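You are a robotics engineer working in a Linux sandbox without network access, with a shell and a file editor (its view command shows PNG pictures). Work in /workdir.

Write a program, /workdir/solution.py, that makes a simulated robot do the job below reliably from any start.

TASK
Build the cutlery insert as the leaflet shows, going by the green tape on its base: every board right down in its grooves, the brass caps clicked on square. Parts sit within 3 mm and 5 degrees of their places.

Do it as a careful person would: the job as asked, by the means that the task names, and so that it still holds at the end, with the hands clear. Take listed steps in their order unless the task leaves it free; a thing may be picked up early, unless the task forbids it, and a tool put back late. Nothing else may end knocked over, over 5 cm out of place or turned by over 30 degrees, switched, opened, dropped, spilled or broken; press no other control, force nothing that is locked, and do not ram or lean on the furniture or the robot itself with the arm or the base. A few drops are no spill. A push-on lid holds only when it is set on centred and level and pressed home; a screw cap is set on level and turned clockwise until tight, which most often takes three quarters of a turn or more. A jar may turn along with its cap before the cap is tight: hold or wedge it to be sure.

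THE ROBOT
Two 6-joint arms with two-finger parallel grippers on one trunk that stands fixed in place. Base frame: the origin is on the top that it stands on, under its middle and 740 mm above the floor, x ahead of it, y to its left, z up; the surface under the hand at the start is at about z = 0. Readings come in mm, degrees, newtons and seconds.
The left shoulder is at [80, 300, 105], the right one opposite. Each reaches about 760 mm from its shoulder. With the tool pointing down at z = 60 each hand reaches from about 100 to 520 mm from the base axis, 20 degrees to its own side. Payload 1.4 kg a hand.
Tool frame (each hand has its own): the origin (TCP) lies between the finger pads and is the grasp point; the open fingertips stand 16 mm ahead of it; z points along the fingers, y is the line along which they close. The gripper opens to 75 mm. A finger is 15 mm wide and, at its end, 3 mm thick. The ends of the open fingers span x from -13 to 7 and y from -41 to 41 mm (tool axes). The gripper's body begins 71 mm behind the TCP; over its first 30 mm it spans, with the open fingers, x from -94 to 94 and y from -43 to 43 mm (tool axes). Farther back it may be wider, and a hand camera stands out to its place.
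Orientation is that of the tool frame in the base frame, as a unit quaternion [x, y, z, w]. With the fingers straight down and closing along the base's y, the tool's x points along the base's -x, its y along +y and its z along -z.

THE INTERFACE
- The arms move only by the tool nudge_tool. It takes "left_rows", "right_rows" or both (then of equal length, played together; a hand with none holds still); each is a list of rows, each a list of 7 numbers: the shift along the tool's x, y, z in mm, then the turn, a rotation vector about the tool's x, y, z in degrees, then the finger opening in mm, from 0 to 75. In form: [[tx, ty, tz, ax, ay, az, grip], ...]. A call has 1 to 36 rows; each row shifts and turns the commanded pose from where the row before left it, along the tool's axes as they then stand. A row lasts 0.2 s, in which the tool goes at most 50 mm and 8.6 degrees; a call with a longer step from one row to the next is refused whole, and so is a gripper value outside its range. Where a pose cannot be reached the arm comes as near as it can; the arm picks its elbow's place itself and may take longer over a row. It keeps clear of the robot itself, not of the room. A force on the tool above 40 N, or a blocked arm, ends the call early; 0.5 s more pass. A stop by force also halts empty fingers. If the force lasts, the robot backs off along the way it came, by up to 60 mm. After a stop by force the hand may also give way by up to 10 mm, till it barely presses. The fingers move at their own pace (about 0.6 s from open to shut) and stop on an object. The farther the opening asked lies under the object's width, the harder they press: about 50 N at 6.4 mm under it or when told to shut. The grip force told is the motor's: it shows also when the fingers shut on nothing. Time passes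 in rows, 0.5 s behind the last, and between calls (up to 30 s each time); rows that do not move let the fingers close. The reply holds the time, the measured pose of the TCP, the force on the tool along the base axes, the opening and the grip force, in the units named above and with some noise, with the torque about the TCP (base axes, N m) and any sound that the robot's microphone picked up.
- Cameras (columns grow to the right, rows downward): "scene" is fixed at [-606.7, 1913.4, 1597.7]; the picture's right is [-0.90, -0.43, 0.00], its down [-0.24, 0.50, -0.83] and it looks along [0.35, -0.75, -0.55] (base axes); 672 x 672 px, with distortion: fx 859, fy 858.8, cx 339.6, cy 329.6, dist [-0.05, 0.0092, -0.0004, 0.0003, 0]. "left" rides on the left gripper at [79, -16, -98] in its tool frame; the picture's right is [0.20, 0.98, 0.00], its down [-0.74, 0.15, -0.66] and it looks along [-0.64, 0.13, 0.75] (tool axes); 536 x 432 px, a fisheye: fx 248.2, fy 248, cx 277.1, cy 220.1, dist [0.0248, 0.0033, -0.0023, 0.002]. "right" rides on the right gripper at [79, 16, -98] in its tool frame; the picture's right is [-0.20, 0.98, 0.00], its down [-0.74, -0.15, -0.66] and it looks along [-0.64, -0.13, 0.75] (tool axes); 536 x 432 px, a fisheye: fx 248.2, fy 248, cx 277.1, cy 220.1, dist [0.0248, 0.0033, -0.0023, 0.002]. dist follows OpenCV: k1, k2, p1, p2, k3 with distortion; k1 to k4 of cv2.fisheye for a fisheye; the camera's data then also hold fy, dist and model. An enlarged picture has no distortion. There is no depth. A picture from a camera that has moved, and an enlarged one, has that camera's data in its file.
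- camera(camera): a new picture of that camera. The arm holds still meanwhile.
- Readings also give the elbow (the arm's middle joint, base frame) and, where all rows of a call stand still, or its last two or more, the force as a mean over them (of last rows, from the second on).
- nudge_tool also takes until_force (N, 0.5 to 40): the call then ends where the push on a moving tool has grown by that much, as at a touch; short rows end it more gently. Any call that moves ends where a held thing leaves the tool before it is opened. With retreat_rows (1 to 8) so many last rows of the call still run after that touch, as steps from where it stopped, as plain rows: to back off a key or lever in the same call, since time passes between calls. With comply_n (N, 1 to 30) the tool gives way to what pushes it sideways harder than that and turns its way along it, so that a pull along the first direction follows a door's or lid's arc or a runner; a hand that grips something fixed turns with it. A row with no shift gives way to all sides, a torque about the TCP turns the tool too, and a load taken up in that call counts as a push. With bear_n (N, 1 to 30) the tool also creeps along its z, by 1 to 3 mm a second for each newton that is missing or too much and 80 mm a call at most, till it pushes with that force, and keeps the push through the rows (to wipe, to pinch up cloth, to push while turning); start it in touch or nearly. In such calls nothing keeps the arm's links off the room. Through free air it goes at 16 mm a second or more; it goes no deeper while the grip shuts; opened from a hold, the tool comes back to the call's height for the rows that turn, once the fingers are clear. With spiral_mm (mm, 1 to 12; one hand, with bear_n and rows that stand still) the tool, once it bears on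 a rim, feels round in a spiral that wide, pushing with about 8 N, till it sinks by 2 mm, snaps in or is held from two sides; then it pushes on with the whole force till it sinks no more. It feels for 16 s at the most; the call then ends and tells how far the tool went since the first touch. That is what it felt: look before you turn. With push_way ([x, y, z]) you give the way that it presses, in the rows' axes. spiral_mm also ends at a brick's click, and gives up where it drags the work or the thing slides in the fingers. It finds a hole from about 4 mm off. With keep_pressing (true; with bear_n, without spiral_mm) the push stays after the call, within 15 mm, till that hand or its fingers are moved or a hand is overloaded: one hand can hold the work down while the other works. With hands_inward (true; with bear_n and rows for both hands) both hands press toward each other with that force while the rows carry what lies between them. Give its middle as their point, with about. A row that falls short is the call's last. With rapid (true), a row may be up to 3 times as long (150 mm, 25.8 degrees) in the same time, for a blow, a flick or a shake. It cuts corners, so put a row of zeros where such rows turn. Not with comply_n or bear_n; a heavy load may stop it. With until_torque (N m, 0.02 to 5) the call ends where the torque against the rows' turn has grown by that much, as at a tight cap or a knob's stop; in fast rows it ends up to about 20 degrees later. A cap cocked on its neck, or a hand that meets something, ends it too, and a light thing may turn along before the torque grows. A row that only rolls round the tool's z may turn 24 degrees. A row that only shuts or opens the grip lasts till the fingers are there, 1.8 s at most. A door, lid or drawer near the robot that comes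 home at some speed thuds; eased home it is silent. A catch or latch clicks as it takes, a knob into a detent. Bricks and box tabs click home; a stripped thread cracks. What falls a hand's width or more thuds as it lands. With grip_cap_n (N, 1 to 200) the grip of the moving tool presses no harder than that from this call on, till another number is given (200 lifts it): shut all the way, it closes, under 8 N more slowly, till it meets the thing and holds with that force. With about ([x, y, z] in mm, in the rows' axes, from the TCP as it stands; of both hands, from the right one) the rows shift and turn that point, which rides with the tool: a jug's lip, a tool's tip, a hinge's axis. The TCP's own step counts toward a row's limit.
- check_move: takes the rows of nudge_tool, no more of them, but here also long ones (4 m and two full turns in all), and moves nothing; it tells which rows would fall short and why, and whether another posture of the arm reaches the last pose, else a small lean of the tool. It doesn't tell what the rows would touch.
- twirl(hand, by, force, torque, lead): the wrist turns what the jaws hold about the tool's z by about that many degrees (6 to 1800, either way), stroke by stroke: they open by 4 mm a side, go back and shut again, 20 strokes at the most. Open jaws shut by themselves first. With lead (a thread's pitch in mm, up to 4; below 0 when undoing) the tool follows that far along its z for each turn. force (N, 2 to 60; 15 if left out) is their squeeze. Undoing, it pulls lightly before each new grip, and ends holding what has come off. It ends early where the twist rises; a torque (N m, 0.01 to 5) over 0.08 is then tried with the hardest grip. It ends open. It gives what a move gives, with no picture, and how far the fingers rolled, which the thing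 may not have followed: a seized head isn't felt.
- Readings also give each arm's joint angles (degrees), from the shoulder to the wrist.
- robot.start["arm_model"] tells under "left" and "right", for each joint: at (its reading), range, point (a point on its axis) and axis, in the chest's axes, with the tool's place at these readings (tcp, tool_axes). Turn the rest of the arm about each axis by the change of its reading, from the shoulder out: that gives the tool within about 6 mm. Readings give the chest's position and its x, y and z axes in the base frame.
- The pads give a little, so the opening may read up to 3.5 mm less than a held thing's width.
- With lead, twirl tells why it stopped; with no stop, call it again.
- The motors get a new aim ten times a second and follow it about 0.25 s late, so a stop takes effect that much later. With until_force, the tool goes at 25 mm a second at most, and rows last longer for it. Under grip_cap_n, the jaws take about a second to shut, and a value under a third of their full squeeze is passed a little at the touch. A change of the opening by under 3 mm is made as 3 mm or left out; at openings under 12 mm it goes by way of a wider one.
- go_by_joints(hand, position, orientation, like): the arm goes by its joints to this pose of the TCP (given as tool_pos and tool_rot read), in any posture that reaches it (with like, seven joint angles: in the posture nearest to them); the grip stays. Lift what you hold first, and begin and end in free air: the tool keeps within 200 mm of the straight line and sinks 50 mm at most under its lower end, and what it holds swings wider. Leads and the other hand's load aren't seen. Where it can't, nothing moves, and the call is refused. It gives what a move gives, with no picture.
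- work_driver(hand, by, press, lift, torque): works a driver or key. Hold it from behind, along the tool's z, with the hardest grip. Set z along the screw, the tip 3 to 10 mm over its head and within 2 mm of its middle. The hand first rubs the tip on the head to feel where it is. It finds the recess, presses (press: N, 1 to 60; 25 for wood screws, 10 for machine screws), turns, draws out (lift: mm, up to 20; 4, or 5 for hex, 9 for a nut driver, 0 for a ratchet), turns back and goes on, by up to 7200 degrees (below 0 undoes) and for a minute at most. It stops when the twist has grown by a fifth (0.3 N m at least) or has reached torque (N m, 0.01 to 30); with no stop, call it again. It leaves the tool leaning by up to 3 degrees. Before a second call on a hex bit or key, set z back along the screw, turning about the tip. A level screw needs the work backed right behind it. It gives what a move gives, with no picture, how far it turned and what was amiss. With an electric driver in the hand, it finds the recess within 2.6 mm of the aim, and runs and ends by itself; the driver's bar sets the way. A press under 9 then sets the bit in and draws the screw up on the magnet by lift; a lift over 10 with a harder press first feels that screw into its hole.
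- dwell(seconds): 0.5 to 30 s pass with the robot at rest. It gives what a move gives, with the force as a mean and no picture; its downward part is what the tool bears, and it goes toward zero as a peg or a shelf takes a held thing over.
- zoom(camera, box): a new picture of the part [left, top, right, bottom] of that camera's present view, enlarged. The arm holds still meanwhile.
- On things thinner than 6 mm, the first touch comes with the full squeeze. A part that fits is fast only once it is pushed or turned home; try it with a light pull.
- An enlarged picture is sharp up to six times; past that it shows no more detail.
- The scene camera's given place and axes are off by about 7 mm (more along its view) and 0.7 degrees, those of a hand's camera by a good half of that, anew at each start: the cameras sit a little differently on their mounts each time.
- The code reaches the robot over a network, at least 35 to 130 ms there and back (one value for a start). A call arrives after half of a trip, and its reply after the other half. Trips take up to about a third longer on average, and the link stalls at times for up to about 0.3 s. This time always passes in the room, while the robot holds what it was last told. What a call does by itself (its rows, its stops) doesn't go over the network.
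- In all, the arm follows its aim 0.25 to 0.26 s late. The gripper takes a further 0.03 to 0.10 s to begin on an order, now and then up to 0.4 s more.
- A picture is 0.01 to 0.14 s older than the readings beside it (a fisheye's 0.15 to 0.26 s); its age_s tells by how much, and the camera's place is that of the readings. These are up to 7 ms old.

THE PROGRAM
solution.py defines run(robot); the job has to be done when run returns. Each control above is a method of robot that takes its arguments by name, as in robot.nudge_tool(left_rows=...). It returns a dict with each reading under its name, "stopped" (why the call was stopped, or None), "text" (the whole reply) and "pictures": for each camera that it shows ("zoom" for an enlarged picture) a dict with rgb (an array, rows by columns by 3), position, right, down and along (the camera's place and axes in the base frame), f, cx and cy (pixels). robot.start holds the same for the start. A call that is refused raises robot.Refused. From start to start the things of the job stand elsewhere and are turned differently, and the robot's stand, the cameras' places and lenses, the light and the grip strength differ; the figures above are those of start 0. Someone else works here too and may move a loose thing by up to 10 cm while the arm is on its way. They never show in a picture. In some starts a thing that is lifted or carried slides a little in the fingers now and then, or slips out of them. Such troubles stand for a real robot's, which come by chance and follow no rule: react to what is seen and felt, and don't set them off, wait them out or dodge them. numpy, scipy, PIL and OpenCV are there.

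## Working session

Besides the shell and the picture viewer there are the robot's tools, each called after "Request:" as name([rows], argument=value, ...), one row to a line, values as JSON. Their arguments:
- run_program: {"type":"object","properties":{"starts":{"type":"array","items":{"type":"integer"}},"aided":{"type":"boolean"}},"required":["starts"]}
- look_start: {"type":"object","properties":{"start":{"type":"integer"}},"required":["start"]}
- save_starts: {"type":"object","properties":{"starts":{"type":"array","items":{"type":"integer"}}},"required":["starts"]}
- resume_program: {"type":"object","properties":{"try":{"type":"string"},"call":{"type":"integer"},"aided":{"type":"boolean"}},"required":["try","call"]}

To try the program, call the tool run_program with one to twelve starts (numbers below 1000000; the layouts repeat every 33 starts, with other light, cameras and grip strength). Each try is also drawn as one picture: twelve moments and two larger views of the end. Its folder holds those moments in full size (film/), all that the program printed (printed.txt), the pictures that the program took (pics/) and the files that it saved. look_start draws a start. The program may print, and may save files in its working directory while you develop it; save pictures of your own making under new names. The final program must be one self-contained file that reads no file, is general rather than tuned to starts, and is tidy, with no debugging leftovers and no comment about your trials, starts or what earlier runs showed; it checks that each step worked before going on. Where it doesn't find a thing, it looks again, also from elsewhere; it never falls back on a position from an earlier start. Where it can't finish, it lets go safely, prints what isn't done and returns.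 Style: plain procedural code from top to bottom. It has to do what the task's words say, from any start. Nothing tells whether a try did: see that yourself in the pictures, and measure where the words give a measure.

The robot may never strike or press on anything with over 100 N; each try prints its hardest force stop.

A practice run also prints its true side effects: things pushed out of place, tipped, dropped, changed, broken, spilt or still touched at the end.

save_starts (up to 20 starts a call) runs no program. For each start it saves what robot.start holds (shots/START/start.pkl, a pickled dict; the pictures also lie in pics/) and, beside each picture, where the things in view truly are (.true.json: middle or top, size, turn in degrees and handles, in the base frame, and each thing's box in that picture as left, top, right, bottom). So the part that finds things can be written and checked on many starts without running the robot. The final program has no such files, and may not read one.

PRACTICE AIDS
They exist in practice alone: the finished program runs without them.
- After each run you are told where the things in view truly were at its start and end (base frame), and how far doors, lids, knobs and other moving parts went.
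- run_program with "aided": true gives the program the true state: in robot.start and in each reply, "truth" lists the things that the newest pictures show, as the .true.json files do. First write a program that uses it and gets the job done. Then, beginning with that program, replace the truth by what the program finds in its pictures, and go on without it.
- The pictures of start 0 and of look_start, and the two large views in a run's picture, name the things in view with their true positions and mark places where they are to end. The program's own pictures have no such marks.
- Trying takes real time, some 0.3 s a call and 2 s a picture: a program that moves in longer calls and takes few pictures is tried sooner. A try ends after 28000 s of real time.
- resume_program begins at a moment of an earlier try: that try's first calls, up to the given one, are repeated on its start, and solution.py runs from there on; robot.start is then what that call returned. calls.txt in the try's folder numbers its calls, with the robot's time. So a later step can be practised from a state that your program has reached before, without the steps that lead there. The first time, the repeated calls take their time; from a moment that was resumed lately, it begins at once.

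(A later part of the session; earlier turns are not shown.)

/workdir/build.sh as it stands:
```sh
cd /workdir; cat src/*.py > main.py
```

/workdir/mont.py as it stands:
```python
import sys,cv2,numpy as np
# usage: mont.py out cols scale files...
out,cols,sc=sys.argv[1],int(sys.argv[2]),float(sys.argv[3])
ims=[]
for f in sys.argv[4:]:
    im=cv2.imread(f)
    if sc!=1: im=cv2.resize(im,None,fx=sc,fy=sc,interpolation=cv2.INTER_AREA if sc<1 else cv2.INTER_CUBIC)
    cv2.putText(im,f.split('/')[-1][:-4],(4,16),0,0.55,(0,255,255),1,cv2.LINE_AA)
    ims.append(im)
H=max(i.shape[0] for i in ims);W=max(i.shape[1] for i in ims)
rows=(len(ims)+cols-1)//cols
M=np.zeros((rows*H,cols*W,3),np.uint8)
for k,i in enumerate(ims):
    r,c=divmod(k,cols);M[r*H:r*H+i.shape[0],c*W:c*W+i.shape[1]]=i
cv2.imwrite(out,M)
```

```bash
cd /workdir && cat src/70_plan.py src/80_mend.py src/90_run.py sol_full.py dev.py
```

```text
# ---------------------------------------------------------------- choosing hands, grips and resting places

def slat_slot(row, column):
    return upright(row * ROW, (1.5 - column) * COLUMN, FLOOR + 46, 90)


# The leaflet's steps, in the base's frame. Slat columns are counted from the tape, and row -1 is the tape's row.
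STEPS = [("long wall", [upright(side * POST_X, 0, POST_TOP, side * 90) for side in (1, -1)]),
         ("short wall", [upright(0, side * POST_Y, POST_TOP, 90 + side * 90) for side in (1, -1)]),
         ("divider", [upright(0, k * COLUMN, FLOOR + 46, 0) for k in (0, 1, -1)]),
         ("slat", [slat_slot(1, 0), slat_slot(1, 1), slat_slot(1, 2), slat_slot(-1, 2)]),
         ("slat", [slat_slot(row, 3) for row in (1, 0, -1)]),
         ("cap", [upright(x, y, POST_TOP + 12, 0) for x in (POST_X, -POST_X) for y in (POST_Y, -POST_Y)])]
SPARE_SLOTS = [slat_slot(0, 0), slat_slot(-1, 0), slat_slot(0, 1), slat_slot(-1, 1), slat_slot(0, 2)]
GRIP_PLACES = {"long wall": {-28: 0, 22: 4}, "short wall": {14: 0, -30: 3, 36: 3}, "divider": {14: 0, -30: 3, 36: 3, -88: 25},
               "slat": {0: 0, -20: 6}, "cap": {0: 0}}      # how far beyond a part's middle to grip it, and the cost of that
EXTRA_MOVE = 100


def grip_choices(kind):
    """Costs and poses (the tool in the part's frame) of the grips on a part."""
    yaws, pitches = ((0, 90, 180, 270), range(0, 50, 5)) if kind == "cap" else ((0, 180), range(-10, 35, 4))
    return [(cost + abs(pitch - 6) / 3 + (pitch < 0) * 3 + max(pitch - 25, 0),
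             upright(0, 0, pitch / 13 - 8 if kind == "cap" else -22, yaw) @ shift(along) @ turn(y=180 - pitch) @ shift(z=-16))
            for yaw in yaws for pitch in pitches for along, cost in GRIP_PLACES[kind].items()]


def side_grip_choices(kind):
    """Grips from any side but the top, which leave room for the other hand's fingers at the top."""
    sides = [turn(x=angle) for angle in (90, -90, 180)] + [turn(y=angle) for angle in (90, -90) if kind == "cap"]
    places = {"cap": {0: 0}, "slat": {26: 0}}.get(kind, {14: 0, 50: 4, -8: 4})
    grips = []
    for side, yaw, along, pitch in itertools.product(sides, range(0, 360, 90 if kind == "cap" else 180), places, range(-10, 35, 4)):
        thickness = np.abs(side[:3, 2]) @ SIZE[kind]
        depth = min(thickness - 2 - abs(pitch) / 9, 7.5 if kind == "cap" else 22)
        grips.append((places[along] + abs(pitch) / 2, shift(z=-SIZE[kind][2] / 2) @ side @ turn(z=yaw)
                      @ shift(along, 0, thickness / 2 - depth) @ turn(y=180 - pitch) @ shift(z=-16)))
    return grips


GRIPS = {kind: grip_choices(kind) for kind in SIZE}
SIDE_GRIPS = {kind: side_grip_choices(kind) for kind in SIZE}
LEANS = (0, 8, -8, 16, -16, 24, -24, 32, -32)


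def leaning(grip, lean):
    """The grip leant sideways about the fingertips; the part will follow as the fingers shut."""
    return shift(*apply(grip, (0, 0, 8))) @ turn(*lean * np.array([grip[1, 1], -grip[0, 1], 0])) @ shift(*-apply(grip, (0, 0, 8))) @ grip


def strain(hand, width, T, rise, solids):
    """The cost of having the tool at T and lifting it from there; infinite where that cannot be done."""
    angle = leeway(hand, T)
    angle = min(angle, leeway(hand, shift(z=rise) @ T)) if angle > 0 else angle
    room = gap(placed(OPEN_GRIPPER[width], T), solids) if angle > 0.5 else 0
    return np.inf if room < 1.5 else 20 / (angle + 0.5) + 20 / room


def grip_costs(kind, T, solids, rise, leans=(0,)):
    """For each hand and grip: the least cost at a part in pose T, and the lean that goes with it."""
    costs = np.array([[[strain(hand, SIZE[kind][1], T @ leaning(grip, lean), rise, solids[hand]) + abs(lean) * 2 for lean in leans]
                       for _, grip in GRIPS[kind]] for hand in SIDE])
    return costs.min(2), np.take(leans, costs.argmin(2))


def resting_places(part):
    """Poses, in the base's frame, where a part may be left for the other hand or another grip."""
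    kind = part.kind
    if kind == "slat":
        taken = [other.pose[:3, 3] for other in W.parts if other is not part]
        return [T @ turn(z=yaw) for T in SPARE_SLOTS for yaw in ALIKE[kind]
                if norm(np.subtract(taken, T[:3, 3]), axis=1).min() > 20]
    solids = obstacles("left", but=[part], arms=False)
    places = []
    spots = [(x, y, FLOOR) for x in (-70, 0, 70) for y in (-130, -40, 0, 40, 130) if kind != "cap"]
    spots += [(*apply(inv(base_pose()), (x, y, 0))[:2], 0) for x in range(130, 520, 40) for y in range(-480, 481, 60)]
    for (x, y, floor), yaw in itertools.product(spots, range(0, 360, 30)):
        T = upright(x, y, floor + SIZE[kind][2], yaw)
        outline = part_balls(kind, T)[1::2]
        if floor:
            flat = (np.abs(outline[:, :2]) < (POST_X + 6, POST_Y + 6)).all()
        else:
            flat = under(apply(base_pose(), outline[:, :3]), W.bare).all()
        if flat and gap(placed(outline, shift(z=24 - T[2, 3]) @ base_pose()), solids) > 14:
            places.append(T)
    return places


def choose_move(kind, slots, allowed):
    """The next move towards filling one of the allowed slots: part, hand, grip, lean and where to put it."""
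    parts = [part for part in W.parts if part.kind == kind and not part.slot]
    if len(parts) < len(slots):
        raise Trouble("a %s is missing" % kind)
    own = np.array([cost for cost, _ in GRIPS[kind]])
    rise = SIZE[kind][2] + 12
    sources = []
    for part in parts:
        solids = {hand: obstacles(hand, but=[part], arms=False) for hand in SIDE}
        sources.append(grip_costs(kind, pose_of(part), solids, rise - 10))
        if sources[-1][0].min() > 25:
            sources[-1] = grip_costs(kind, pose_of(part), solids, 20, LEANS)
    solids = {hand: obstacles(hand, but=[part for part in parts if part.parked], arms=False) for hand in SIDE}
    targets = [[slot @ turn(z=yaw) for yaw in ALIKE[kind]] for slot in slots]
    ends = np.array([[grip_costs(kind, base_pose() @ T, solids, rise)[0] + own for T in alike] for alike in targets])
    direct = np.array([[(source + end).min() for end in ends] for source, _ in sources])
    tries = np.array([part.tries for part in parts])[:, None]
    table = np.minimum(direct, EXTRA_MOVE + np.array([min(source.min(), 1e3) for source, _ in sources])[:, None]) + 30 * tries
    pairs = [(table[i, j] - 200 * parts[i].parked, i, j) for i, j in zip(*linear_sum_assignment(table)) if j < allowed]
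    _, i, j = min(pairs)
    part, (source, leans) = parts[i], sources[i]
    places, costs = targets[j], ends[j]
    if direct[i, j] > EXTRA_MOVE:
        rests = resting_places(part)
        solids = {hand: obstacles(hand, but=[part], arms=False) for hand in SIDE}
        at_rest = np.array([grip_costs(kind, base_pose() @ T, solids, rise)[0] for T in rests]).reshape(-1, *source.shape)
        onward = ends[j].min(0)
        for _ in range(2):
            via = at_rest + own + EXTRA_MOVE + (at_rest + onward).min(axis=(1, 2), keepdims=True)
            onward = np.minimum(onward, via.min(0, initial=np.inf))
        places, costs = places + rests, np.concatenate([costs, via])
    k, h, g = np.unravel_index(np.argmin(source + costs), costs.shape)
    if not np.isfinite(source[h, g] + costs[k, h, g]):
        raise Trouble("neither hand can bring a %s to its place" % kind)
    LOG("plan", kind, pose_of(part)[:3, 3], list(SIDE)[h], "grip", untwist(GRIPS[kind][g][1] @ shift(z=16))[:3], np.degrees(np.arcsin(GRIPS[kind][g][1][2, 0])), "lean", leans[h, g], "to", places[k][:3, 3], heading(places[k]), "cost", source[h, g], costs[k, h, g])
    return SimpleNamespace(part=part, hand=list(SIDE)[h], grip=GRIPS[kind][g][1], lean=leans[h, g], place=places[k],
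                           slot=j if k < len(targets[j]) else None)


# ---------------------------------------------------------------- making good a fall

def choose_lift(part):
    """The hand, grip and lean with which to lift a toppled part, or None."""
    kind, T = part.kind, pose_of(part)
    ground = W.bare | footprint("base", base_pose(), 0)
    options = []
    for hand in SIDE:
        solids = obstacles(hand, but=[part], arms=False)
        for grips, leans, extra in ((GRIPS, LEANS, 0), (SIDE_GRIPS, (0,), EXTRA_MOVE)):
            for (cost, grip), lean in itertools.product(grips[kind], leans):
                width, reach = width_of(kind, grip), T @ leaning(grip, lean)
                low = placed(OPEN_GRIPPER[width], reach)
                cost += extra + 2 * abs(lean) + 3 * np.sum(~under(low[low[:, 2] < 16], ground))
                cost += strain(hand, width, reach, 30, solids) + W.chance.uniform(0, 8) * part.tries
                options.append((cost + 40 * (1 + reach[2, 2]), hand, grip, lean))
    cost, *choice = min(options, key=lambda option: option[0])
    LOG("lift", cost, choice[0], untwist(T @ choice[1]), way_out(choice[1]), choice[2])
    return choice if np.isfinite(cost) else None


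def choose_meeting(giver):
    """The pose at which to offer the held part, and the grip with which the other hand takes it."""
    part, taker = W.held[giver], other_hand(giver)
    kind, hold = part.kind, inv(part.pose)
    widths = {giver: width_of(kind, hold), taker: SIZE[kind][1]}
    fingers = stacked(gripper_solids(hold, widths[giver]) + gripper_solids(hold, widths[giver] + PLAY))
    rooms = [gap(placed(OPEN_GRIPPER[widths[taker]], grip), fingers) for _, grip in GRIPS[kind]]
    grips = sorted(((cost + 40 / room, grip) for (cost, grip), room in zip(GRIPS[kind], rooms) if room > 2), key=lambda each: each[0])

    def ease(hand, T, grip):
        return min(leeway(hand, T @ shift(*by * way_out(grip)) @ grip) for by in (0, 70))

    options = []
    for turned in Rotation.random(5000, W.chance).as_rotvec(degrees=True):
        T = shift(*W.chance.uniform((250, -90, 170), (430, 90, 290))) @ turn(*turned)
        if leeway(giver, T @ hold) > 6 and ease(giver, T, hold) > 6:
            for cost, grip in grips[:6]:
                spare = min(ease(giver, T, hold), ease(taker, T, grip))
                if spare > 6:
                    options.append((cost + 100 / spare + 8 * ((T @ hold)[2, 2] + (T @ grip)[2, 2]), T, grip))
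    solids = obstacles(giver, arms=False)
    for cost, T, grip in sorted(options, key=lambda option: option[0]):
        tools = {giver: T @ hold, taker: T @ grip}
        arms = {hand: joints_for(hand, tools[hand]) for hand in SIDE}
        balls = {hand: np.vstack([placed(OPEN_GRIPPER[widths[hand]], tools[hand]), arm_balls(hand, arms[hand])[2:]]) for hand in SIDE}
        balls = {hand: np.vstack([balls[hand], part_balls(kind, T)]) for hand in SIDE}
        if min(min(gap(balls[hand], solids) - 20, gap(balls[hand], stacked(arm_solids(other_hand(hand), arms[other_hand(hand)]))))
               for hand in SIDE) > 15:
            LOG("meeting", cost, len(options), untwist(T), untwist(grip @ shift(z=16)), arms[giver], arms[taker])
            return T, grip
    raise Trouble("the hands cannot pass a %s between them" % kind)


def hand_over(giver):
    """Passes a part that is held by its side to the other hand, which takes it by its top."""
    part, taker = W.held[giver], other_hand(giver)
    hold = inv(part.pose)
    T, grip = choose_meeting(giver)
    use(giver)
    travel(giver, T @ hold, exact=True)
    see_held(giver, [shoot(giver, part_window(giver, part))])
    take_hold(taker, part, grip)
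    move(giver, [], width_of(part.kind, hold) + PLAY)
    move(giver, straight(giver, tool(giver) @ inv(hold) @ shift(*70 * way_out(hold)) @ hold, 8))
    use(taker)
    see_held(taker, [shoot(taker, part_window(taker, part))])


def put_down(hand):
    """Leaves the held part upright at a resting place."""
    part = W.held[hand]
    if way_out(inv(part.pose))[2] < 1:
        hand_over(hand)
        hand = other_hand(hand)
    solids, here = obstacles(hand, arms=False), apply(inv(base_pose()), tool(hand)[:3, 3])
    options = [(strain(hand, SIZE[part.kind][1], base_pose() @ T @ inv(part.pose), 60, solids) + norm(T[:3, 3] - here) / 100, T)
               for T in resting_places(part)]
    cost, place = min(options, key=lambda option: option[0], default=(np.inf, None))
    if not np.isfinite(cost):
        raise Trouble("there is nowhere to put a %s" % part.kind)
    LOG("put down", cost, place[:3, 3], heading(place))
    leave_at(hand, place)


# ---------------------------------------------------------------- the job

PATIENCE = 8     # mishaps that are made good before the job is given up


def open_slots(kind, first):
    """The empty slots of this kind, from the given step on."""
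    filled = [part.slot for part in W.parts]
    return [(step, k) for step in range(first, len(STEPS)) for k in range(len(STEPS[step][1]))
            if STEPS[step][0] == kind and (step, k) not in filled]


def advance(step):
    """Moves one part towards a slot of this step, or stands one up that has toppled."""
    kind = STEPS[step][0]
    search([kind])
    for part in W.parts:
        if pose_of(part)[2, 2] < 0.97 and (lift := choose_lift(part)):
            pick(lift[0], part, *lift[1:])
            return put_down(lift[0])
    slots = open_slots(kind, step)
    plan = choose_move(kind, [STEPS[s][1][k] for s, k in slots], sum(s == step for s, _ in slots))
    pick(plan.hand, plan.part, plan.grip, plan.lean)
    if plan.slot is None:
        return leave_at(plan.hand, plan.place)
    insert(plan.hand, plan.place)
    plan.part.slot = slots[plan.slot]


def back_off():
    """Brings both hands into free air, and notes what they no longer hold."""
    for hand in sorted(SIDE, key=lambda hand: W.held[hand] is not None):
        part = W.held[hand]
        if part and not grips_width(hand, part.kind, inv(part.pose)):
            lose(part, None)
        if not W.held[hand] and W.opening[hand] < 20:
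            move(hand, [], min(W.reading[hand + "_opening"] + PLAY, 75))
        if not W.held[hand] and gap(placed(gripper_balls(W.opening[hand]), tool(hand)), obstacles(hand)) < 20:
            move(hand, straight(hand, tool(hand) @ shift(z=-35), 8))
        if tool(hand)[2, 3] < 125:
            rise(hand, 130 - tool(hand)[2, 3])
        anchor(hand, tool(hand))


def recover():
    back_off()
    for hand in SIDE:
        if W.held[hand]:
            put_down(hand)


def build():
    mishaps, shaken = 0, False
    for step, (kind, _) in enumerate(STEPS):
        while any(s == step for s, _ in open_slots(kind, step)):
            CHECKPOINT()
            try:
                (recover if shaken else lambda: advance(step))()
                shaken = False
            except Trouble as trouble:
                print(trouble)
                LOG("TROUBLE", trouble)
                mishaps, shaken = mishaps + 1, True
                if mishaps > PATIENCE:
                    raise
import sys; sys.path.insert(0,'/workdir')
import main,pickle
from main import *
import dev
from dev import LOG
main.PATIENCE=2
def run(robot):
    dev.SAVE[0]=False
    setup(dev.Counted(robot))
    explore()
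    search(SIZE)
    dev.SAVE[0]=True
    build()
    for h in SIDE: travel(h,rest_pose(h))
"""development helpers: logging and overlays"""
import numpy as np, cv2, pickle, os, time
import main as M
np.set_printoptions(precision=2,suppress=True,linewidth=220)
N=[0];T0=time.time();SAVE=[True]
def overlay(view,scene,others=()):
    im=np.ascontiguousarray(view.rgb[...,::-1]).copy()
    if scene:
        e=M.visible_edges(view,list(scene),list(others))
        for p in e.pixels: cv2.circle(im,(int(p[0]*8),int(p[1]*8)),5,(0,0,255),-1,cv2.LINE_AA,3)
    return im
def fmt(a):
    if isinstance(a,M.SimpleNamespace) and hasattr(a,'share'): return 'share %.2f n %.0f sd %s'%(a.share,a.count,np.sqrt(np.abs(np.diag(a.cov))))
    if isinstance(a,float): return '%.2f'%a
    return str(a).replace('np.float64','').replace('np.float32','')
def LOG(*a,views=None,scene=None,others=(),mark=None):
    tag=''
    if views and SAVE[0]:
        N[0]+=1;os.makedirs('ov',exist_ok=True);tag='[%03d]'%N[0]
        im=np.hstack([cv2.resize(overlay(v,scene,others),(536,536),interpolation=cv2.INTER_AREA) for v in views])
        if mark is not None: cv2.circle(im,(int(mark[0]),int(mark[1])),5,(0,0,255),-1)
        cv2.imwrite('ov/%03d.jpg'%N[0],im,[cv2.IMWRITE_JPEG_QUALITY,88])
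    with open('log.txt','a') as f: print('%.0f'%M.W.reading.get('t',0),tag,*[fmt(x) for x in a],file=f)
M.LOG=LOG
CALLS=[0];LAST=[];TRUTH={}
class Counted:
    def __init__(s,r): s.r=r;s.start=r.start;s.Refused=r.Refused
    def __getattr__(s,n):
        f=getattr(s.r,n)
        def g(**k):
            CALLS[0]+=1;r=f(**k)
            for t in r.get('truth') or []: TRUTH[(t['name'],tuple(t['centre']))]=t
            if r.get('truth') and n=='zoom': LAST[:]=r['truth']
            return r
        return g
def CHECKPOINT():
    os.makedirs('ck',exist_ok=True)
    d={k:v for k,v in vars(M.W).items() if k not in('robot',)}
    d['reading']={k:v for k,v in d['reading'].items() if k not in('pictures',)}
    pickle.dump(d,open('ck/%04d.pkl'%CALLS[0],'wb'));LOG('checkpoint',CALLS[0],'real %.0f'%(time.time()-T0))
def restore(robot,path):
    vars(M.W).update(pickle.load(open(path,'rb')));M.W.robot=Counted(robot);CALLS[0]=int(os.path.basename(path)[:4])
M.CHECKPOINT=CHECKPOINT

def DUMP(views,name='survey.pkl'):
    d={k:v for k,v in vars(M.W).items() if k not in(('robot','lens','bare','bench') if name.startswith('look') else ('robot',))}
    d['reading']={k:v for k,v in d['reading'].items() if k not in('pictures',)}
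    os.makedirs('dump',exist_ok=True)
    pickle.dump((views,list(LAST if name.startswith('look') else TRUTH.values()),d),open('dump/'+name,'wb'))
M.DUMP=DUMP

def status(hand, text, T):
    W=M.W
    LOG(text, M.untwist(M.inv(T) @ M.tool(hand)), "F", np.array(W.reading[hand + "_contact_force"]), W.reading[hand + "_opening"], W.reading["text"].partition("heard:")[2])
M.status=status

NAME={'long wall':'long oak wall','short wall':'short oak wall','divider':'walnut divider','slat':'beech slat','cap':'brass corner cap'}
def TRUE(part):
    W=M.W;c=[t for t in LAST if t['name']==NAME[part.kind]]
    if not c: return '-'
    p=M.pose_of(part)[:3,3];t=min(c,key=lambda t:M.norm(p[:2]-t['centre'][:2]))
    return '%s y%s t%s'%([int(x) for x in t['centre']],t['yaw'],t['tilt']) if M.norm(p[:2]-t['centre'][:2])<30 else '-'
M.TRUE=TRUE
```

```bash
cd /workdir && sh build.sh && ls runs | tail -8 && cat lg.sh && tail -5 runs/021_start2/calls.txt | cut -c1-200
```

```text
018_start3
018_start7
019_start2
020_start2
021_start2
021_start3
022_start0
022_start5
#!/bin/sh
# lg.sh run pattern : compact log
awk '/checkpoint/{f=1} f' /workdir/runs/$1/log.txt | sed 's/ sd \[[^]]*\]//; s/  */ /g; s/\[ /[/g; s/ \]/]/g' | grep -E "$2" | cut -c1-${3:-190}
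635 1218.2 s zoom
636 1227.7 s nudge_tool
637 1231.0 s nudge_tool
638 1231.0 s zoom
639 1231.2 s zoom
```

Request:
resume_program(try="021_start2", call=538, aided=true)

```text
start 2: the program crashed; ended at 1487 s after 346 calls; force stops 0; side effects: wd slip3 is still touched; picture: runs/023_start2/film.png
truly, at the start (base frame, mm): long oak wall middle [365.0, 312.0, 29.0], turned 0.0 degrees; short oak wall middle [320.0, 398.0, 29.0], turned 0.0 degrees; long oak wall middle [365.0, 355.0, 29.0], turned 0.0 degrees; short oak wall middle [320.0, 441.0, 29.0], turned 0.0 degrees; walnut divider middle [320.0, 484.0, 27.0], turned 0.0 degrees; walnut divider middle [320.0, -212.0, 27.0], turned 0.0 degrees; walnut divider middle [320.0, -255.0, 27.0], turned 0.0 degrees; beech slat middle [210.0, -345.0, 27.0], turned -90.0 degrees; beech slat middle [254.0, -345.0, 27.0], turned -90.0 degrees; beech slat middle [298.0, -345.0, 27.0], turned -90.0 degrees; beech slat middle [342.0, -345.0, 27.0], turned -90.0 degrees; beech slat middle [386.0, -345.0, 27.0], turned -90.0 degrees; beech slat middle [430.0, -345.0, 27.0], turned -90.0 degrees; beech slat middle [474.0, -345.0, 27.0], turned -90.0 degrees; brass corner cap middle [618.0, 404.0, 6.0], turned -142.0 degrees; brass corner cap middle [431.0, 535.0, 6.0], turned -57.0 degrees
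truly, at the end (base frame, mm): long oak wall middle [212.0, 50.0, 33.0], turned -90.0 degrees; short oak wall middle [341.0, 239.0, 33.0], turned 180.0 degrees; long oak wall middle [469.0, 50.0, 33.0], turned 90.0 degrees; short oak wall middle [340.0, -137.0, 33.0], turned 0.0 degrees; walnut divider middle [341.0, 144.0, 31.0], turned 0.0 degrees; walnut divider middle [340.0, -43.0, 31.0], turned 0.0 degrees; walnut divider middle [341.0, 51.0, 31.0], turned 0.0 degrees; beech slat middle [210.0, -345.0, 27.0], turned -90.0 degrees; beech slat middle [254.0, -345.0, 27.0], turned -90.0 degrees; beech slat middle [298.0, -345.0, 27.0], turned -90.0 degrees; beech slat middle [280.0, 197.0, 100.0], turned -90.0 degrees; beech slat middle [386.0, -345.0, 27.0], turned -90.0 degrees; beech slat middle [430.0, -345.0, 27.0], turned -90.0 degrees; beech slat middle [474.0, -345.0, 27.0], turned -90.0 degrees; brass corner cap middle [618.0, 404.0, 6.0], turned -142.0 degrees; brass corner cap middle [431.0, 535.0, 6.0], turned -57.0 degrees
a slat does not go into its place
a slat does not go into its place
a slat does not go into its place
a slat does not go into its place
Traceback (most recent call last):
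  File "solution.py", line 9, in run
    build()
    ~~~~~^^
  File "/workdir/main.py", line 1956, in build
    (recover if shaken else lambda: advance(step))()
    ~~~~~~~~~~~~~~~~~~~~~~~~~~~~~~~~~~~~~~~~~~~~~~^^
  File "/workdir/main.py", line 1947, in recover
    put_down(hand)
    ~~~~~~~~^^^^^^
  File "/workdir/main.py", line 1896, in put_down
    leave_at(hand, place)
    ~~~~~~~~^^^^^^^^^^^^^
  File "/workdir/main.py", line 1682, in leave_at
    (insert if part.kind == "slat" else stand)(hand, place)
    ~~~~~~~~~~~~~~~~~~~~~~~~~~~~~~~~~~~~~~~~~~^^^^^^^^^^^^^
  File "/workdir/main.py", line 1655, in insert
    raise Trouble("a %s does not go into its place" % part.kind)
main.Trouble: a slat does not go into its place
```

```bash
cd /workdir && sed 's/ sd \[[^]]*\]//; s/  */ /g; s/\[ /[/g; s/ \]/]/g' runs/023_start2/log.txt | grep -vE " base | hue" | cut -c1-200 | head -110
```

```text
1019 checkpoint 538 real 981
1019 search ['slat'] [340.05 -324.3 139.86] 5
1050 silhouette slat 2.09 [317.43 -491.59 2.72] [0. 1. -0.07]
1050 [001] part slat share 0.89 n 176 0.97 [1.09 3.93 -1.23 -4.41 0.54 -2.55]
1050 [002] part slat share 0.90 n 179 0.99 [1.15 -1.41 1.43 -3.83 0.43 2.75]
1060 [003] part slat share 1.00 n 124 1.00 [-2.76 0.28 4.44 0.32 -0.7 1.01]
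1060 [004] part slat share 0.67 n 88 0.90 [-2.26 -1.05 -4.89 0.93 0.62 -1.21]
1060 inspect [1.4 0.58] [(1.0), (0.62)] [(0.8), (-0.15)]
1064 [005] part slat share 1.00 n 158 0.95 [-2.05 -1.46 1.32 0.98 -0.67 1.31]
1064 [006] part slat share 0.79 n 126 0.63 [0.08 3.11 -0.73 1.95 0.56 -1.24]
1064 inspect [2.71 1.22] [(0.97), (0.59)] [(0.71), (0.2)]
1072 [007] part slat share 1.00 n 136 1.00 [-0.74 -1.38 -0.82 -0.29 -0.82 1.28]
1072 [008] part slat share 0.91 n 121 0.93 [-0.09 0.92 0.53 0.75 0.89 -1.02]
1072 inspect [4.12 2.13] [(1.0), (0.87)] [(0.83), (0.09)]
1072 fallen slat [316.7 -490.15 3.] [-0. -1. 0.] 65.68
1072 lift 111.46 right [306.22 -513.33 18.21 150.31 97.01 -2.63] [-0. -1. -0.] 0
1082 [009] part slat share 1.00 n 189 0.98 [-2.05 -1.02 1.81 0.54 -0.57 1.04]
1085 [010] part slat share 0.98 n 190 0.97 [1.05 0.45 -0.76 0.01 -0.11 0.3]
1088 down [-0.71 -0.06 -0.8 0.15 0.06 -0.11] F [0.7 -0.5 0.2] 65.90 
1090 shut [-0.86 0.13 -0.48 -0.11 -0.39 0.06] F [1.3 0. 0.6] 44.80 
1092 [011] held slat share 0.99 n 87 0.92 [1.06 -0.57 -0.57 -0.13 -0.14 -0.1] [(0.93)]
1092 meeting 2.98 39 [341.08 -37.57 205.63 -65.03 -26.44 -70.5] [0. 0. -22. 0. 174. 0.] [72.22 1.99 120.4 31.55 148.96 -89.19] [31.8 15.83 88.87 33.94 24.39 -22.6]
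1110 [012] held slat share 0.97 n 64 0.96 [0.01 0.36 -0.85 0.11 -0.14 -0.49] [(0.94)]
1121 [013] part slat share 0.55 n 45 0.30 [-0.78 1.92 -1.57 0.51 0.11 0.6]
1124 [014] part slat share 0.36 n 35 0.13 [-4.44 1.51 -0.32 0.33 0.02 0.42]
1127 down [-0.64 -0.95 0.44 0.01 -0.12 -0.07] F [1. 0.8 -0.7] 26.40 
1129 shut [0.01 0.56 0.63 -0.32 0.07 0.22] F [0.9 0.2 0.9] 5.00 
1133 route right 21 -7.29 75 [84.5 4.9 109.1 62.4 152.1 -63.5] [-80. -10. 85. 80. 90. -0.]
1153 [015] held slat share 0.85 n 21 0.52 [-5.85 -0. -2.31 -0.02 -12.71 0.01] [(0.05), (0.34), (0.52), (0.57)]
1153 put down 6.98 [-60. 47. 54.] -90.00
1160 [018] held slat share 0.48 n 45 0.45 [0.99 0.13 0.09 0.1 1.35 -0.21] [(0.29), (0.31), (0.22), (0.24)]
1160 feet [0.96 2.81 74.18 0.94 2.58 71.79] pose [2.2 2.44 72.96 0.31 1.56 -0.16] true [282, 94, 99] y-90.0 t12
1164 [021] held slat share 0.57 n 54 0.46 [1.1 -0.04 -0.62 -0.03 2.29 -0.1] [(0.36), (0.29), (0.31), (0.31)]
1164 feet [-0.65 -0.88 57.35 -0.7 -1.34 53.65] pose [1.24 -1.12 55.46 0. 2.38 -0.29] true [278, 95, 83] y-90.0 t11
1168 [024] held slat share 0.55 n 52 0.29 [-0.35 0.02 -0.61 0.14 0.21 -0.1] [(0.28), (0.3), (0.3), (0.25)]
1168 feet [-1.93 0.44 57.04 -1.92 0.26 56.38] pose [-1.58 0.32 56.71 0.04 0.43 -0.12] true [280, 97, 84] y-90.0 t8
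1172 [027] held slat share 0.55 n 51 0.46 [-1.07 -0.21 1.24 0.03 -2.58 -0.14] [(0.21), (0.32), (0.34), (0.18)]
1172 feet [0.57 -0.26 56.17 0.49 -0.28 59.99] pose [-1.44 -0.24 58.04 -0.04 -2.46 -0.01] true [279, 95, 84] y-90.0 t8
1177 felt [1.33 0.5 -3.07 -0.17 -0.02 -0.17] F [0.5 0.1 2.2] 5.00 
1177 [030] held slat share 0.57 n 53 0.46 [2.06 -0.21 0.6 0.03 1.06 -0.07] [(0.36), (0.3), (0.35), (0.37)]
1177 feet [-0.12 0.02 43.34 -0.14 0.07 41.73] pose [0.72 -0.17 42.53 0.26 1.06 0.03] true [280, 96, 69] y-89.0 t11
1181 home [-1.58 -0.79 -32.09 -1.85 -1.88 0.01] F [-2.1 -3.6 22.9] 5.00 
1181 [033] held slat share 0.37 n 30 0.38 [-2.27 0.81 -0.3 -0.06 -0.36 -0.16] [(0.21), (0.26), (0.31), (0.32)]
1181 feet [5.36 0.81 33.06 5.35 0.4 35.76] pose [4.07 -1.08 34.36 2.1 -1.6 -0.23] true [280, 96, 62] y-89.0 t20
1184 RETRY
1186 [036] held slat share 0.65 n 79 0.37 [4.23 0.11 -4.68 -0.45 20.91 -0.18] [(0.16), (0.23), (0.37), (0.17)]
1186 feet [-3.82 0.93 75.95 -8.61 1.14 47.18] pose [8.76 -0.56 59.03 1.99 19. -0.19] true [280, 96, 91] y-89.0 t20
1190 [039] held slat share 0.64 n 68 0.31 [-0.15 0.06 -0.53 0.04 0.54 0.07] [(0.33), (0.34), (0.36), (0.29)]
1190 feet [-1.34 -1.05 57.36 -1.33 -1.36 56.63] pose [-0.95 -1.22 56.99 0.02 0.48 -0.2] true [279, 98, 88] y-90.0 t1
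1194 [042] held slat share 0.71 n 74 0.35 [0.48 0.15 0.25 0.19 0.2 0.13] [(0.39), (0.39), (0.37), (0.21)]
1194 feet [0.28 -0.37 57.4 0.23 0.25 57.13] pose [0.4 -0.2 57.26 0.18 0.19 0.4] true [280, 97, 89] y-89.0 t1
1199 felt [-0.03 0.15 -0.03 0.08 -0.14 -0.24] F [-0.5 -1.1 0.3] 5.00 
1199 [045] held slat share 0.68 n 59 0.31 [-0.23 -0.03 -0.14 -0.09 0.09 0.04] [(0.35), (0.37), (0.28), (0.3)]
1199 feet [0.27 -0.36 39.17 0.26 -0.15 39.21] pose [0.23 -0.03 39.19 -0.28 -0.05 0.14] true [280, 97, 70] y-89.0 t0
1203 home [0.11 -0.37 0.29 0.12 -0.04 0.13] F [-0.1 -0.4 3.5] 5.00 
1203 [048] held slat share 1.00 n 40 0.90 [0.49 -0.2 0.62 -0.14 -0.18 0.15] [(0.93)]
1203 feet [0.51 -0.23 0.27 0.5 -0.08 0.73] pose [0.27 -0.09 0.5 -0.08 -0.3 0.1] true [280, 97, 31] y-90.0 t0
1209 [051] part slat share 0.99 n 164 0.97 [-0.06 0.56 0.09 -0.45 0.11 0.56]
1209 check [0.18 1. 0.2] 0.97 true [280, 97, 31] y-90.0 t0
1209 checkpoint 637 real 1286
1209 plan slat [274.53 98.45 54.] left grip [0. 0. -22.] -6.00 lean 0 to [60. 141. 54.] -90.00 cost 2.11 2.41
1214 [052] part slat share 0.97 n 106 0.91 [0.18 -0.15 1.68 -0.48 0.37 0.4]
1218 [053] part slat share 0.97 n 109 0.97 [-1.03 0.44 0.36 -0.08 0.31 0.17]
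1221 down [-0.44 0.26 1.34 -0.17 0.28 0.04] F [1.5 -0.6 0.6] 25.90 
1222 shut [0.15 0.04 1.47 0.16 0.28 -0.14] F [0.4 -0.9 -0.5] 5.10 
1225 [054] held slat share 0.45 n 14 0.53 [-5.38 -0.23 -15.14 0.01 -19.96 0.07] [(0.12), (0.28), (0.13), (0.21)]
1230 [057] held slat share 0.42 n 46 0.72 [0.3 -0.84 -2.47 -0.07 -0.01 0.17] [(0.34), (0.3), (0.21), (0.28)]
1230 feet [3.82 -0.52 69.74 3.78 0.03 70.2] pose [3.59 -0.61 69.97 0.45 -0.26 0.36] true [401, 184, 115] y-90.0 t19
1234 [060] held slat share 0.36 n 39 0.45 [-0.21 -0.24 -0.23 -0. 0.01 -0.04] [(0.22), (0.17), (0.19), (0.31)]
1234 feet [0.28 -0.09 56.19 0.29 -0.24 56.31] pose [0.21 0.08 56.25 -0.3 -0.1 -0.1] true [402, 188, 102] y-91.0 t19
1239 felt [1.05 1.09 -0.82 -0.31 0.06 -0.55] F [-0.4 0.2 0.5] 5.10 
1239 [063] held slat share 0.35 n 34 0.52 [-0.5 -0.41 -0.73 -0.04 0.03 0.] [(0.23), (0.28), (0.22), (0.32)]
1239 feet [-0.09 0.86 40.04 -0.12 1.34 39.99] pose [-0.05 0.79 40.01 0.39 0.06 0.31] true [402, 188, 85] y-90.0 t19
1244 home [3.13 -0.63 -15.16 -1.14 0.96 0.25] F [-0.1 -2.5 10.1] 5.10 
1244 [066] held slat share 0.32 n 24 0.58 [-0.58 -0.21 -1.29 -0.05 -0.18 -0.05] [(0.23), (0.3), (0.24), (0.27)]
1244 feet [-2.59 0.25 18.63 -2.55 -0.77 16.51] pose [-1.43 -1.03 17.55 0.95 1.43 -0.67] true [400, 189, 64] y-91.0 t22
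1247 RETRY
1249 [069] held slat share 0.35 n 37 0.59 [-0.93 -0.16 1.07 0.04 0.18 -0.03] [(0.25), (0.26), (0.19), (0.24)]
1249 feet [-3.05 0.76 61.88 -3.03 0.07 59.45] pose [-1.72 -0.74 60.63 1.43 1.65 -0.46] true [401, 190, 106] y-90.0 t23
1252 [072] held slat share 0.35 n 36 0.46 [-0.91 -0.37 -1.39 -0.05 0.24 0.] [(0.22), (0.28), (0.29), (0.3)]
1252 feet [0.9 0.69 56.41 0.91 0.6 56.26] pose [0.99 0.46 56.33 0.23 0.11 -0.06] true [402, 187, 102] y-90.0 t21
1257 felt [1. 0.18 0.11 0.15 -0.05 -0.44] F [-0.6 0.1 -0.6] 5.10 
1257 [075] held slat share 0.27 n 25 0.46 [-0.86 -0.26 -1.07 -0.01 -0.54 -0.] [(0.17), (0.27), (0.27), (0.2)]
1257 feet [-0.89 -0.09 39.1 -0.93 0.52 39.16] pose [-0.94 0.32 39.13 -0.13 -0.05 0.39] true [402, 189, 85] y-90.0 t21
1262 home [3.46 -0.68 -14.25 -1.03 0.93 0.26] F [0.5 -3. 11.7] 5.10 
1262 [078] held slat share 0.30 n 22 0.62 [-1.11 -0.39 -0.82 -0.06 0.26 0.01] [(0.22), (0.29), (0.32), (0.26)]
1262 feet [-2.52 0.21 17.93 -2.48 -0.84 15.91] pose [-1.41 -1.04 16.9 0.9 1.36 -0.68] true [400, 190, 63] y-91.0 t24
1264 RETRY
1266 [081] held slat share 0.30 n 31 0.59 [-0.99 -0.12 -0.36 -0.01 0.46 -0.05] [(0.21), (0.2), (0.26), (0.26)]
1266 feet [-3.04 -0.84 61.86 -3.04 -1.21 59.73] pose [-1.87 -2.13 60.77 1.38 1.46 -0.25] true [400, 190, 107] y-90.0 t24
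1270 [084] held slat share 0.25 n 27 0.40 [1.37 -0.16 -0.57 -0.02 -0.73 0.] [(0.15), (0.26), (0.21), (0.2)]
1270 feet [0.61 -0.41 57.63 0.61 -0.34 57.78] pose [0.52 -0.19 57.71 -0.23 -0.11 0.04] true [401, 188, 104] y-90.0 t22
1276 felt [1.29 -0.24 -0.4 0.02 -0.02 -0.25] F [-0.6 -0.3 -0.9] 5.10 
1276 [087] held slat share 0.29 n 27 0.46 [-1.19 -0.15 -0.43 0. -0.09 -0.01] [(0.18), (0.3), (0.3), (0.26)]
1276 feet [-0.87 -0.76 39.94 -0.89 -0.44 39.9] pose [-0.86 -0.57 39.92 -0.03 0.03 0.2] true [401, 189, 86] y-90.0 t22
1280 home [3.74 -1.02 -11.36 -0.67 1.16 0.32] F [-0.8 -0.8 9.9] 5.10 
1280 [090] held slat share 0.37 n 28 0.69 [-1.91 -0.33 0.91 0.01 0.31 0.08] [(0.29), (0.31), (0.28), (0.31)]
1280 feet [-5.9 -0.5 16.05 -5.9 -1.31 13.1] pose [-4.36 -1.28 14.55 0.46 1.92 -0.52] true [400, 192, 61] y-91.0 t27
1283 RETRY
1285 TROUBLE a slat does not go into its place
1285 checkpoint 699 real 1446
1288 put down 5.24 [0. 141. 54.] -90.00
1292 [093] held slat share 0.31 n 29 0.46 [0.1 -0.09 1.21 0.06 -0.08 -0.01] [(0.19), (0.22), (0.24), (0.11)]
1292 feet [0.55 1.24 71.22 0.53 1.54 71.5] pose [0.41 1.13 71.36 0.33 -0.16 0.19] true [343, 187, 117] y-90.0 t25
1296 [096] held slat share 0.35 n 33 0.62 [1.04 -0.14 -0.03 -0.03 -0.7 -0.05] [(0.26), (0.27), (0.29), (0.28)]
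1296 feet [1.78 0.1 56.77 1.78 -0.01 57.74] pose [1.27 0.12 57.25 -0.09 -0.63 -0.07] true [342, 186, 97] y-91.0 t21
1300 [099] held slat share 0.30 n 28 0.42 [3.39 -0.18 -0.49 -0.04 0.01 -0.06] [(0.17), (0.18), (0.17), (0.12)]
1300 feet [-0.83 0.02 57.05 -0.88 0.66 56.99] pose [-0.81 0.12 57.02 0.27 0.06 0.41] true [342, 188, 97] y-90.0 t22
1305 felt [0.43 -0.17 -0.57 -0.2 -0.26 0.01] F [-0.1 0. -0.3] 5.10 
1305 [102] held slat share 0.38 n 33 0.42 [-0.01 -0.26 0.02 -0.02 1.24 -0.06] [(0.23), (0.27), (0.29), (0.13)]
```

View /workdir/runs/023_start2/film.png

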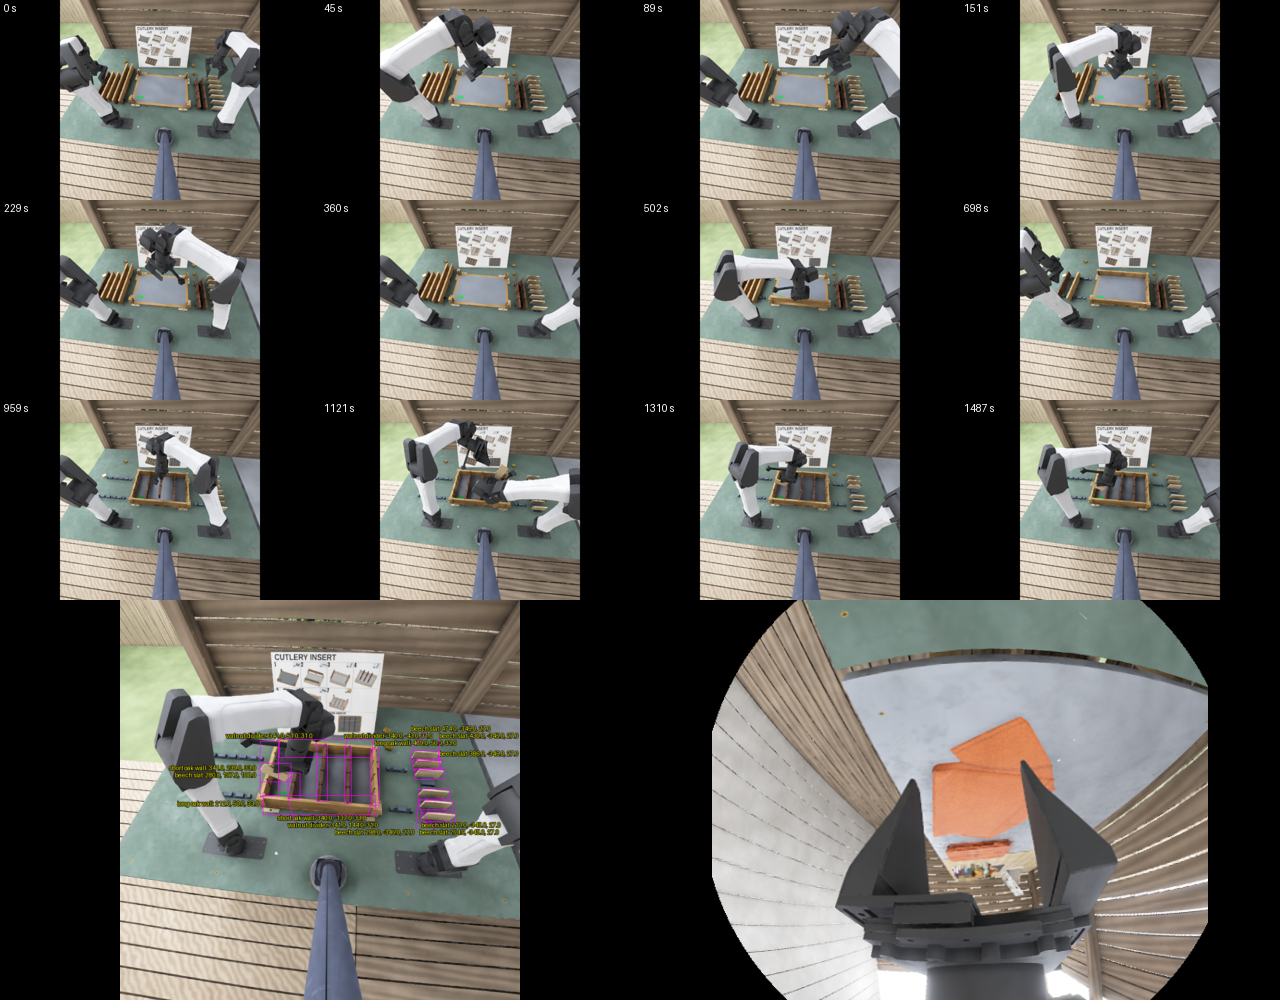

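```bash
cd /workdir/runs/023_start2/ov && python3 /workdir/mont.py /tmp/m.jpg 3 0.8 013.jpg 014.jpg 015.jpg 053.jpg 054.jpg 057.jpg; python3 -c "
import cv2,numpy as np
ims=[cv2.imread('%03d.jpg'%k) for k in (13,15,54,57,18)]
print([i.shape for i in ims])
a=np.hstack([ims[0],ims[1]]); b=np.hstack([ims[2],ims[3][:,:536],ims[4][:,:536]])
cv2.imwrite('/tmp/m.jpg',np.vstack([a,b]))"
```

```text
[(536, 1072, 3), (536, 536, 3), (536, 536, 3), (536, 1608, 3), (536, 1608, 3)]
```

View /tmp/m.jpg

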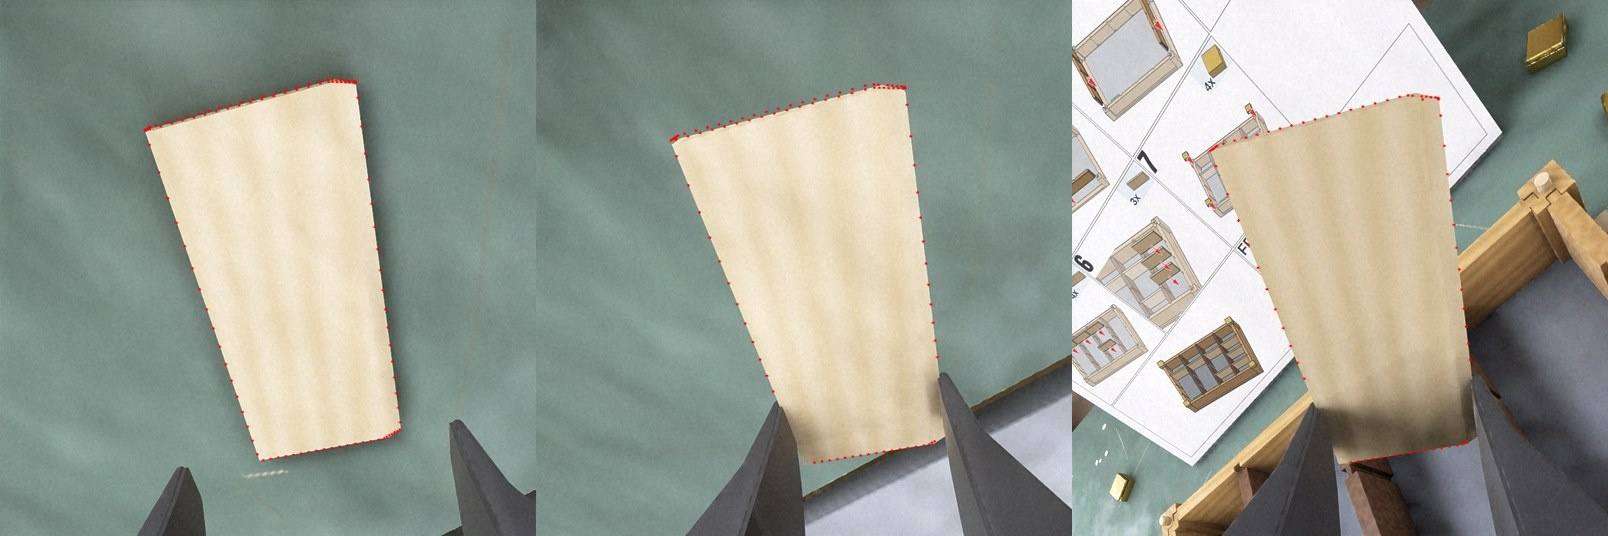

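```bash
cd /workdir/runs/023_start2 && ls pics | grep -v json | sed -n 1,40p | tr '\n' ' '; python3 -c "
import cv2,numpy as np
ims=[cv2.imread('ov/%03d.jpg'%k) for k in (10,11,12,14)]
print([i.shape for i in ims])
a=np.hstack([ims[0][:,536:],ims[1],ims[2]])
cv2.imwrite('/tmp/m.jpg',a)"
```

```text
590_zoom.png 592_zoom.png 594_zoom.png 596_zoom.png 598_zoom.png 600_zoom.png 601_zoom.png 604_zoom.png 605_zoom.png 607_zoom.png 608_zoom.png 611_zoom.png 612_zoom.png 614_zoom.png 615_zoom.png 619_zoom.png 622_zoom.png 626_zoom.png 627_zoom.png 629_zoom.png 630_zoom.png 638_zoom.png 640_zoom.png 641_zoom.png 642_zoom.png 644_zoom.png 645_zoom.png 646_zoom.png 648_zoom.png 649_zoom.png 650_zoom.png 652_zoom.png 653_zoom.png 654_zoom.png 656_zoom.png 657_zoom.png 658_zoom.png 661_zoom.png 662_zoom.png 663_zoom.png [(536, 1072, 3), (536, 536, 3), (536, 536, 3), (536, 1072, 3)]
```

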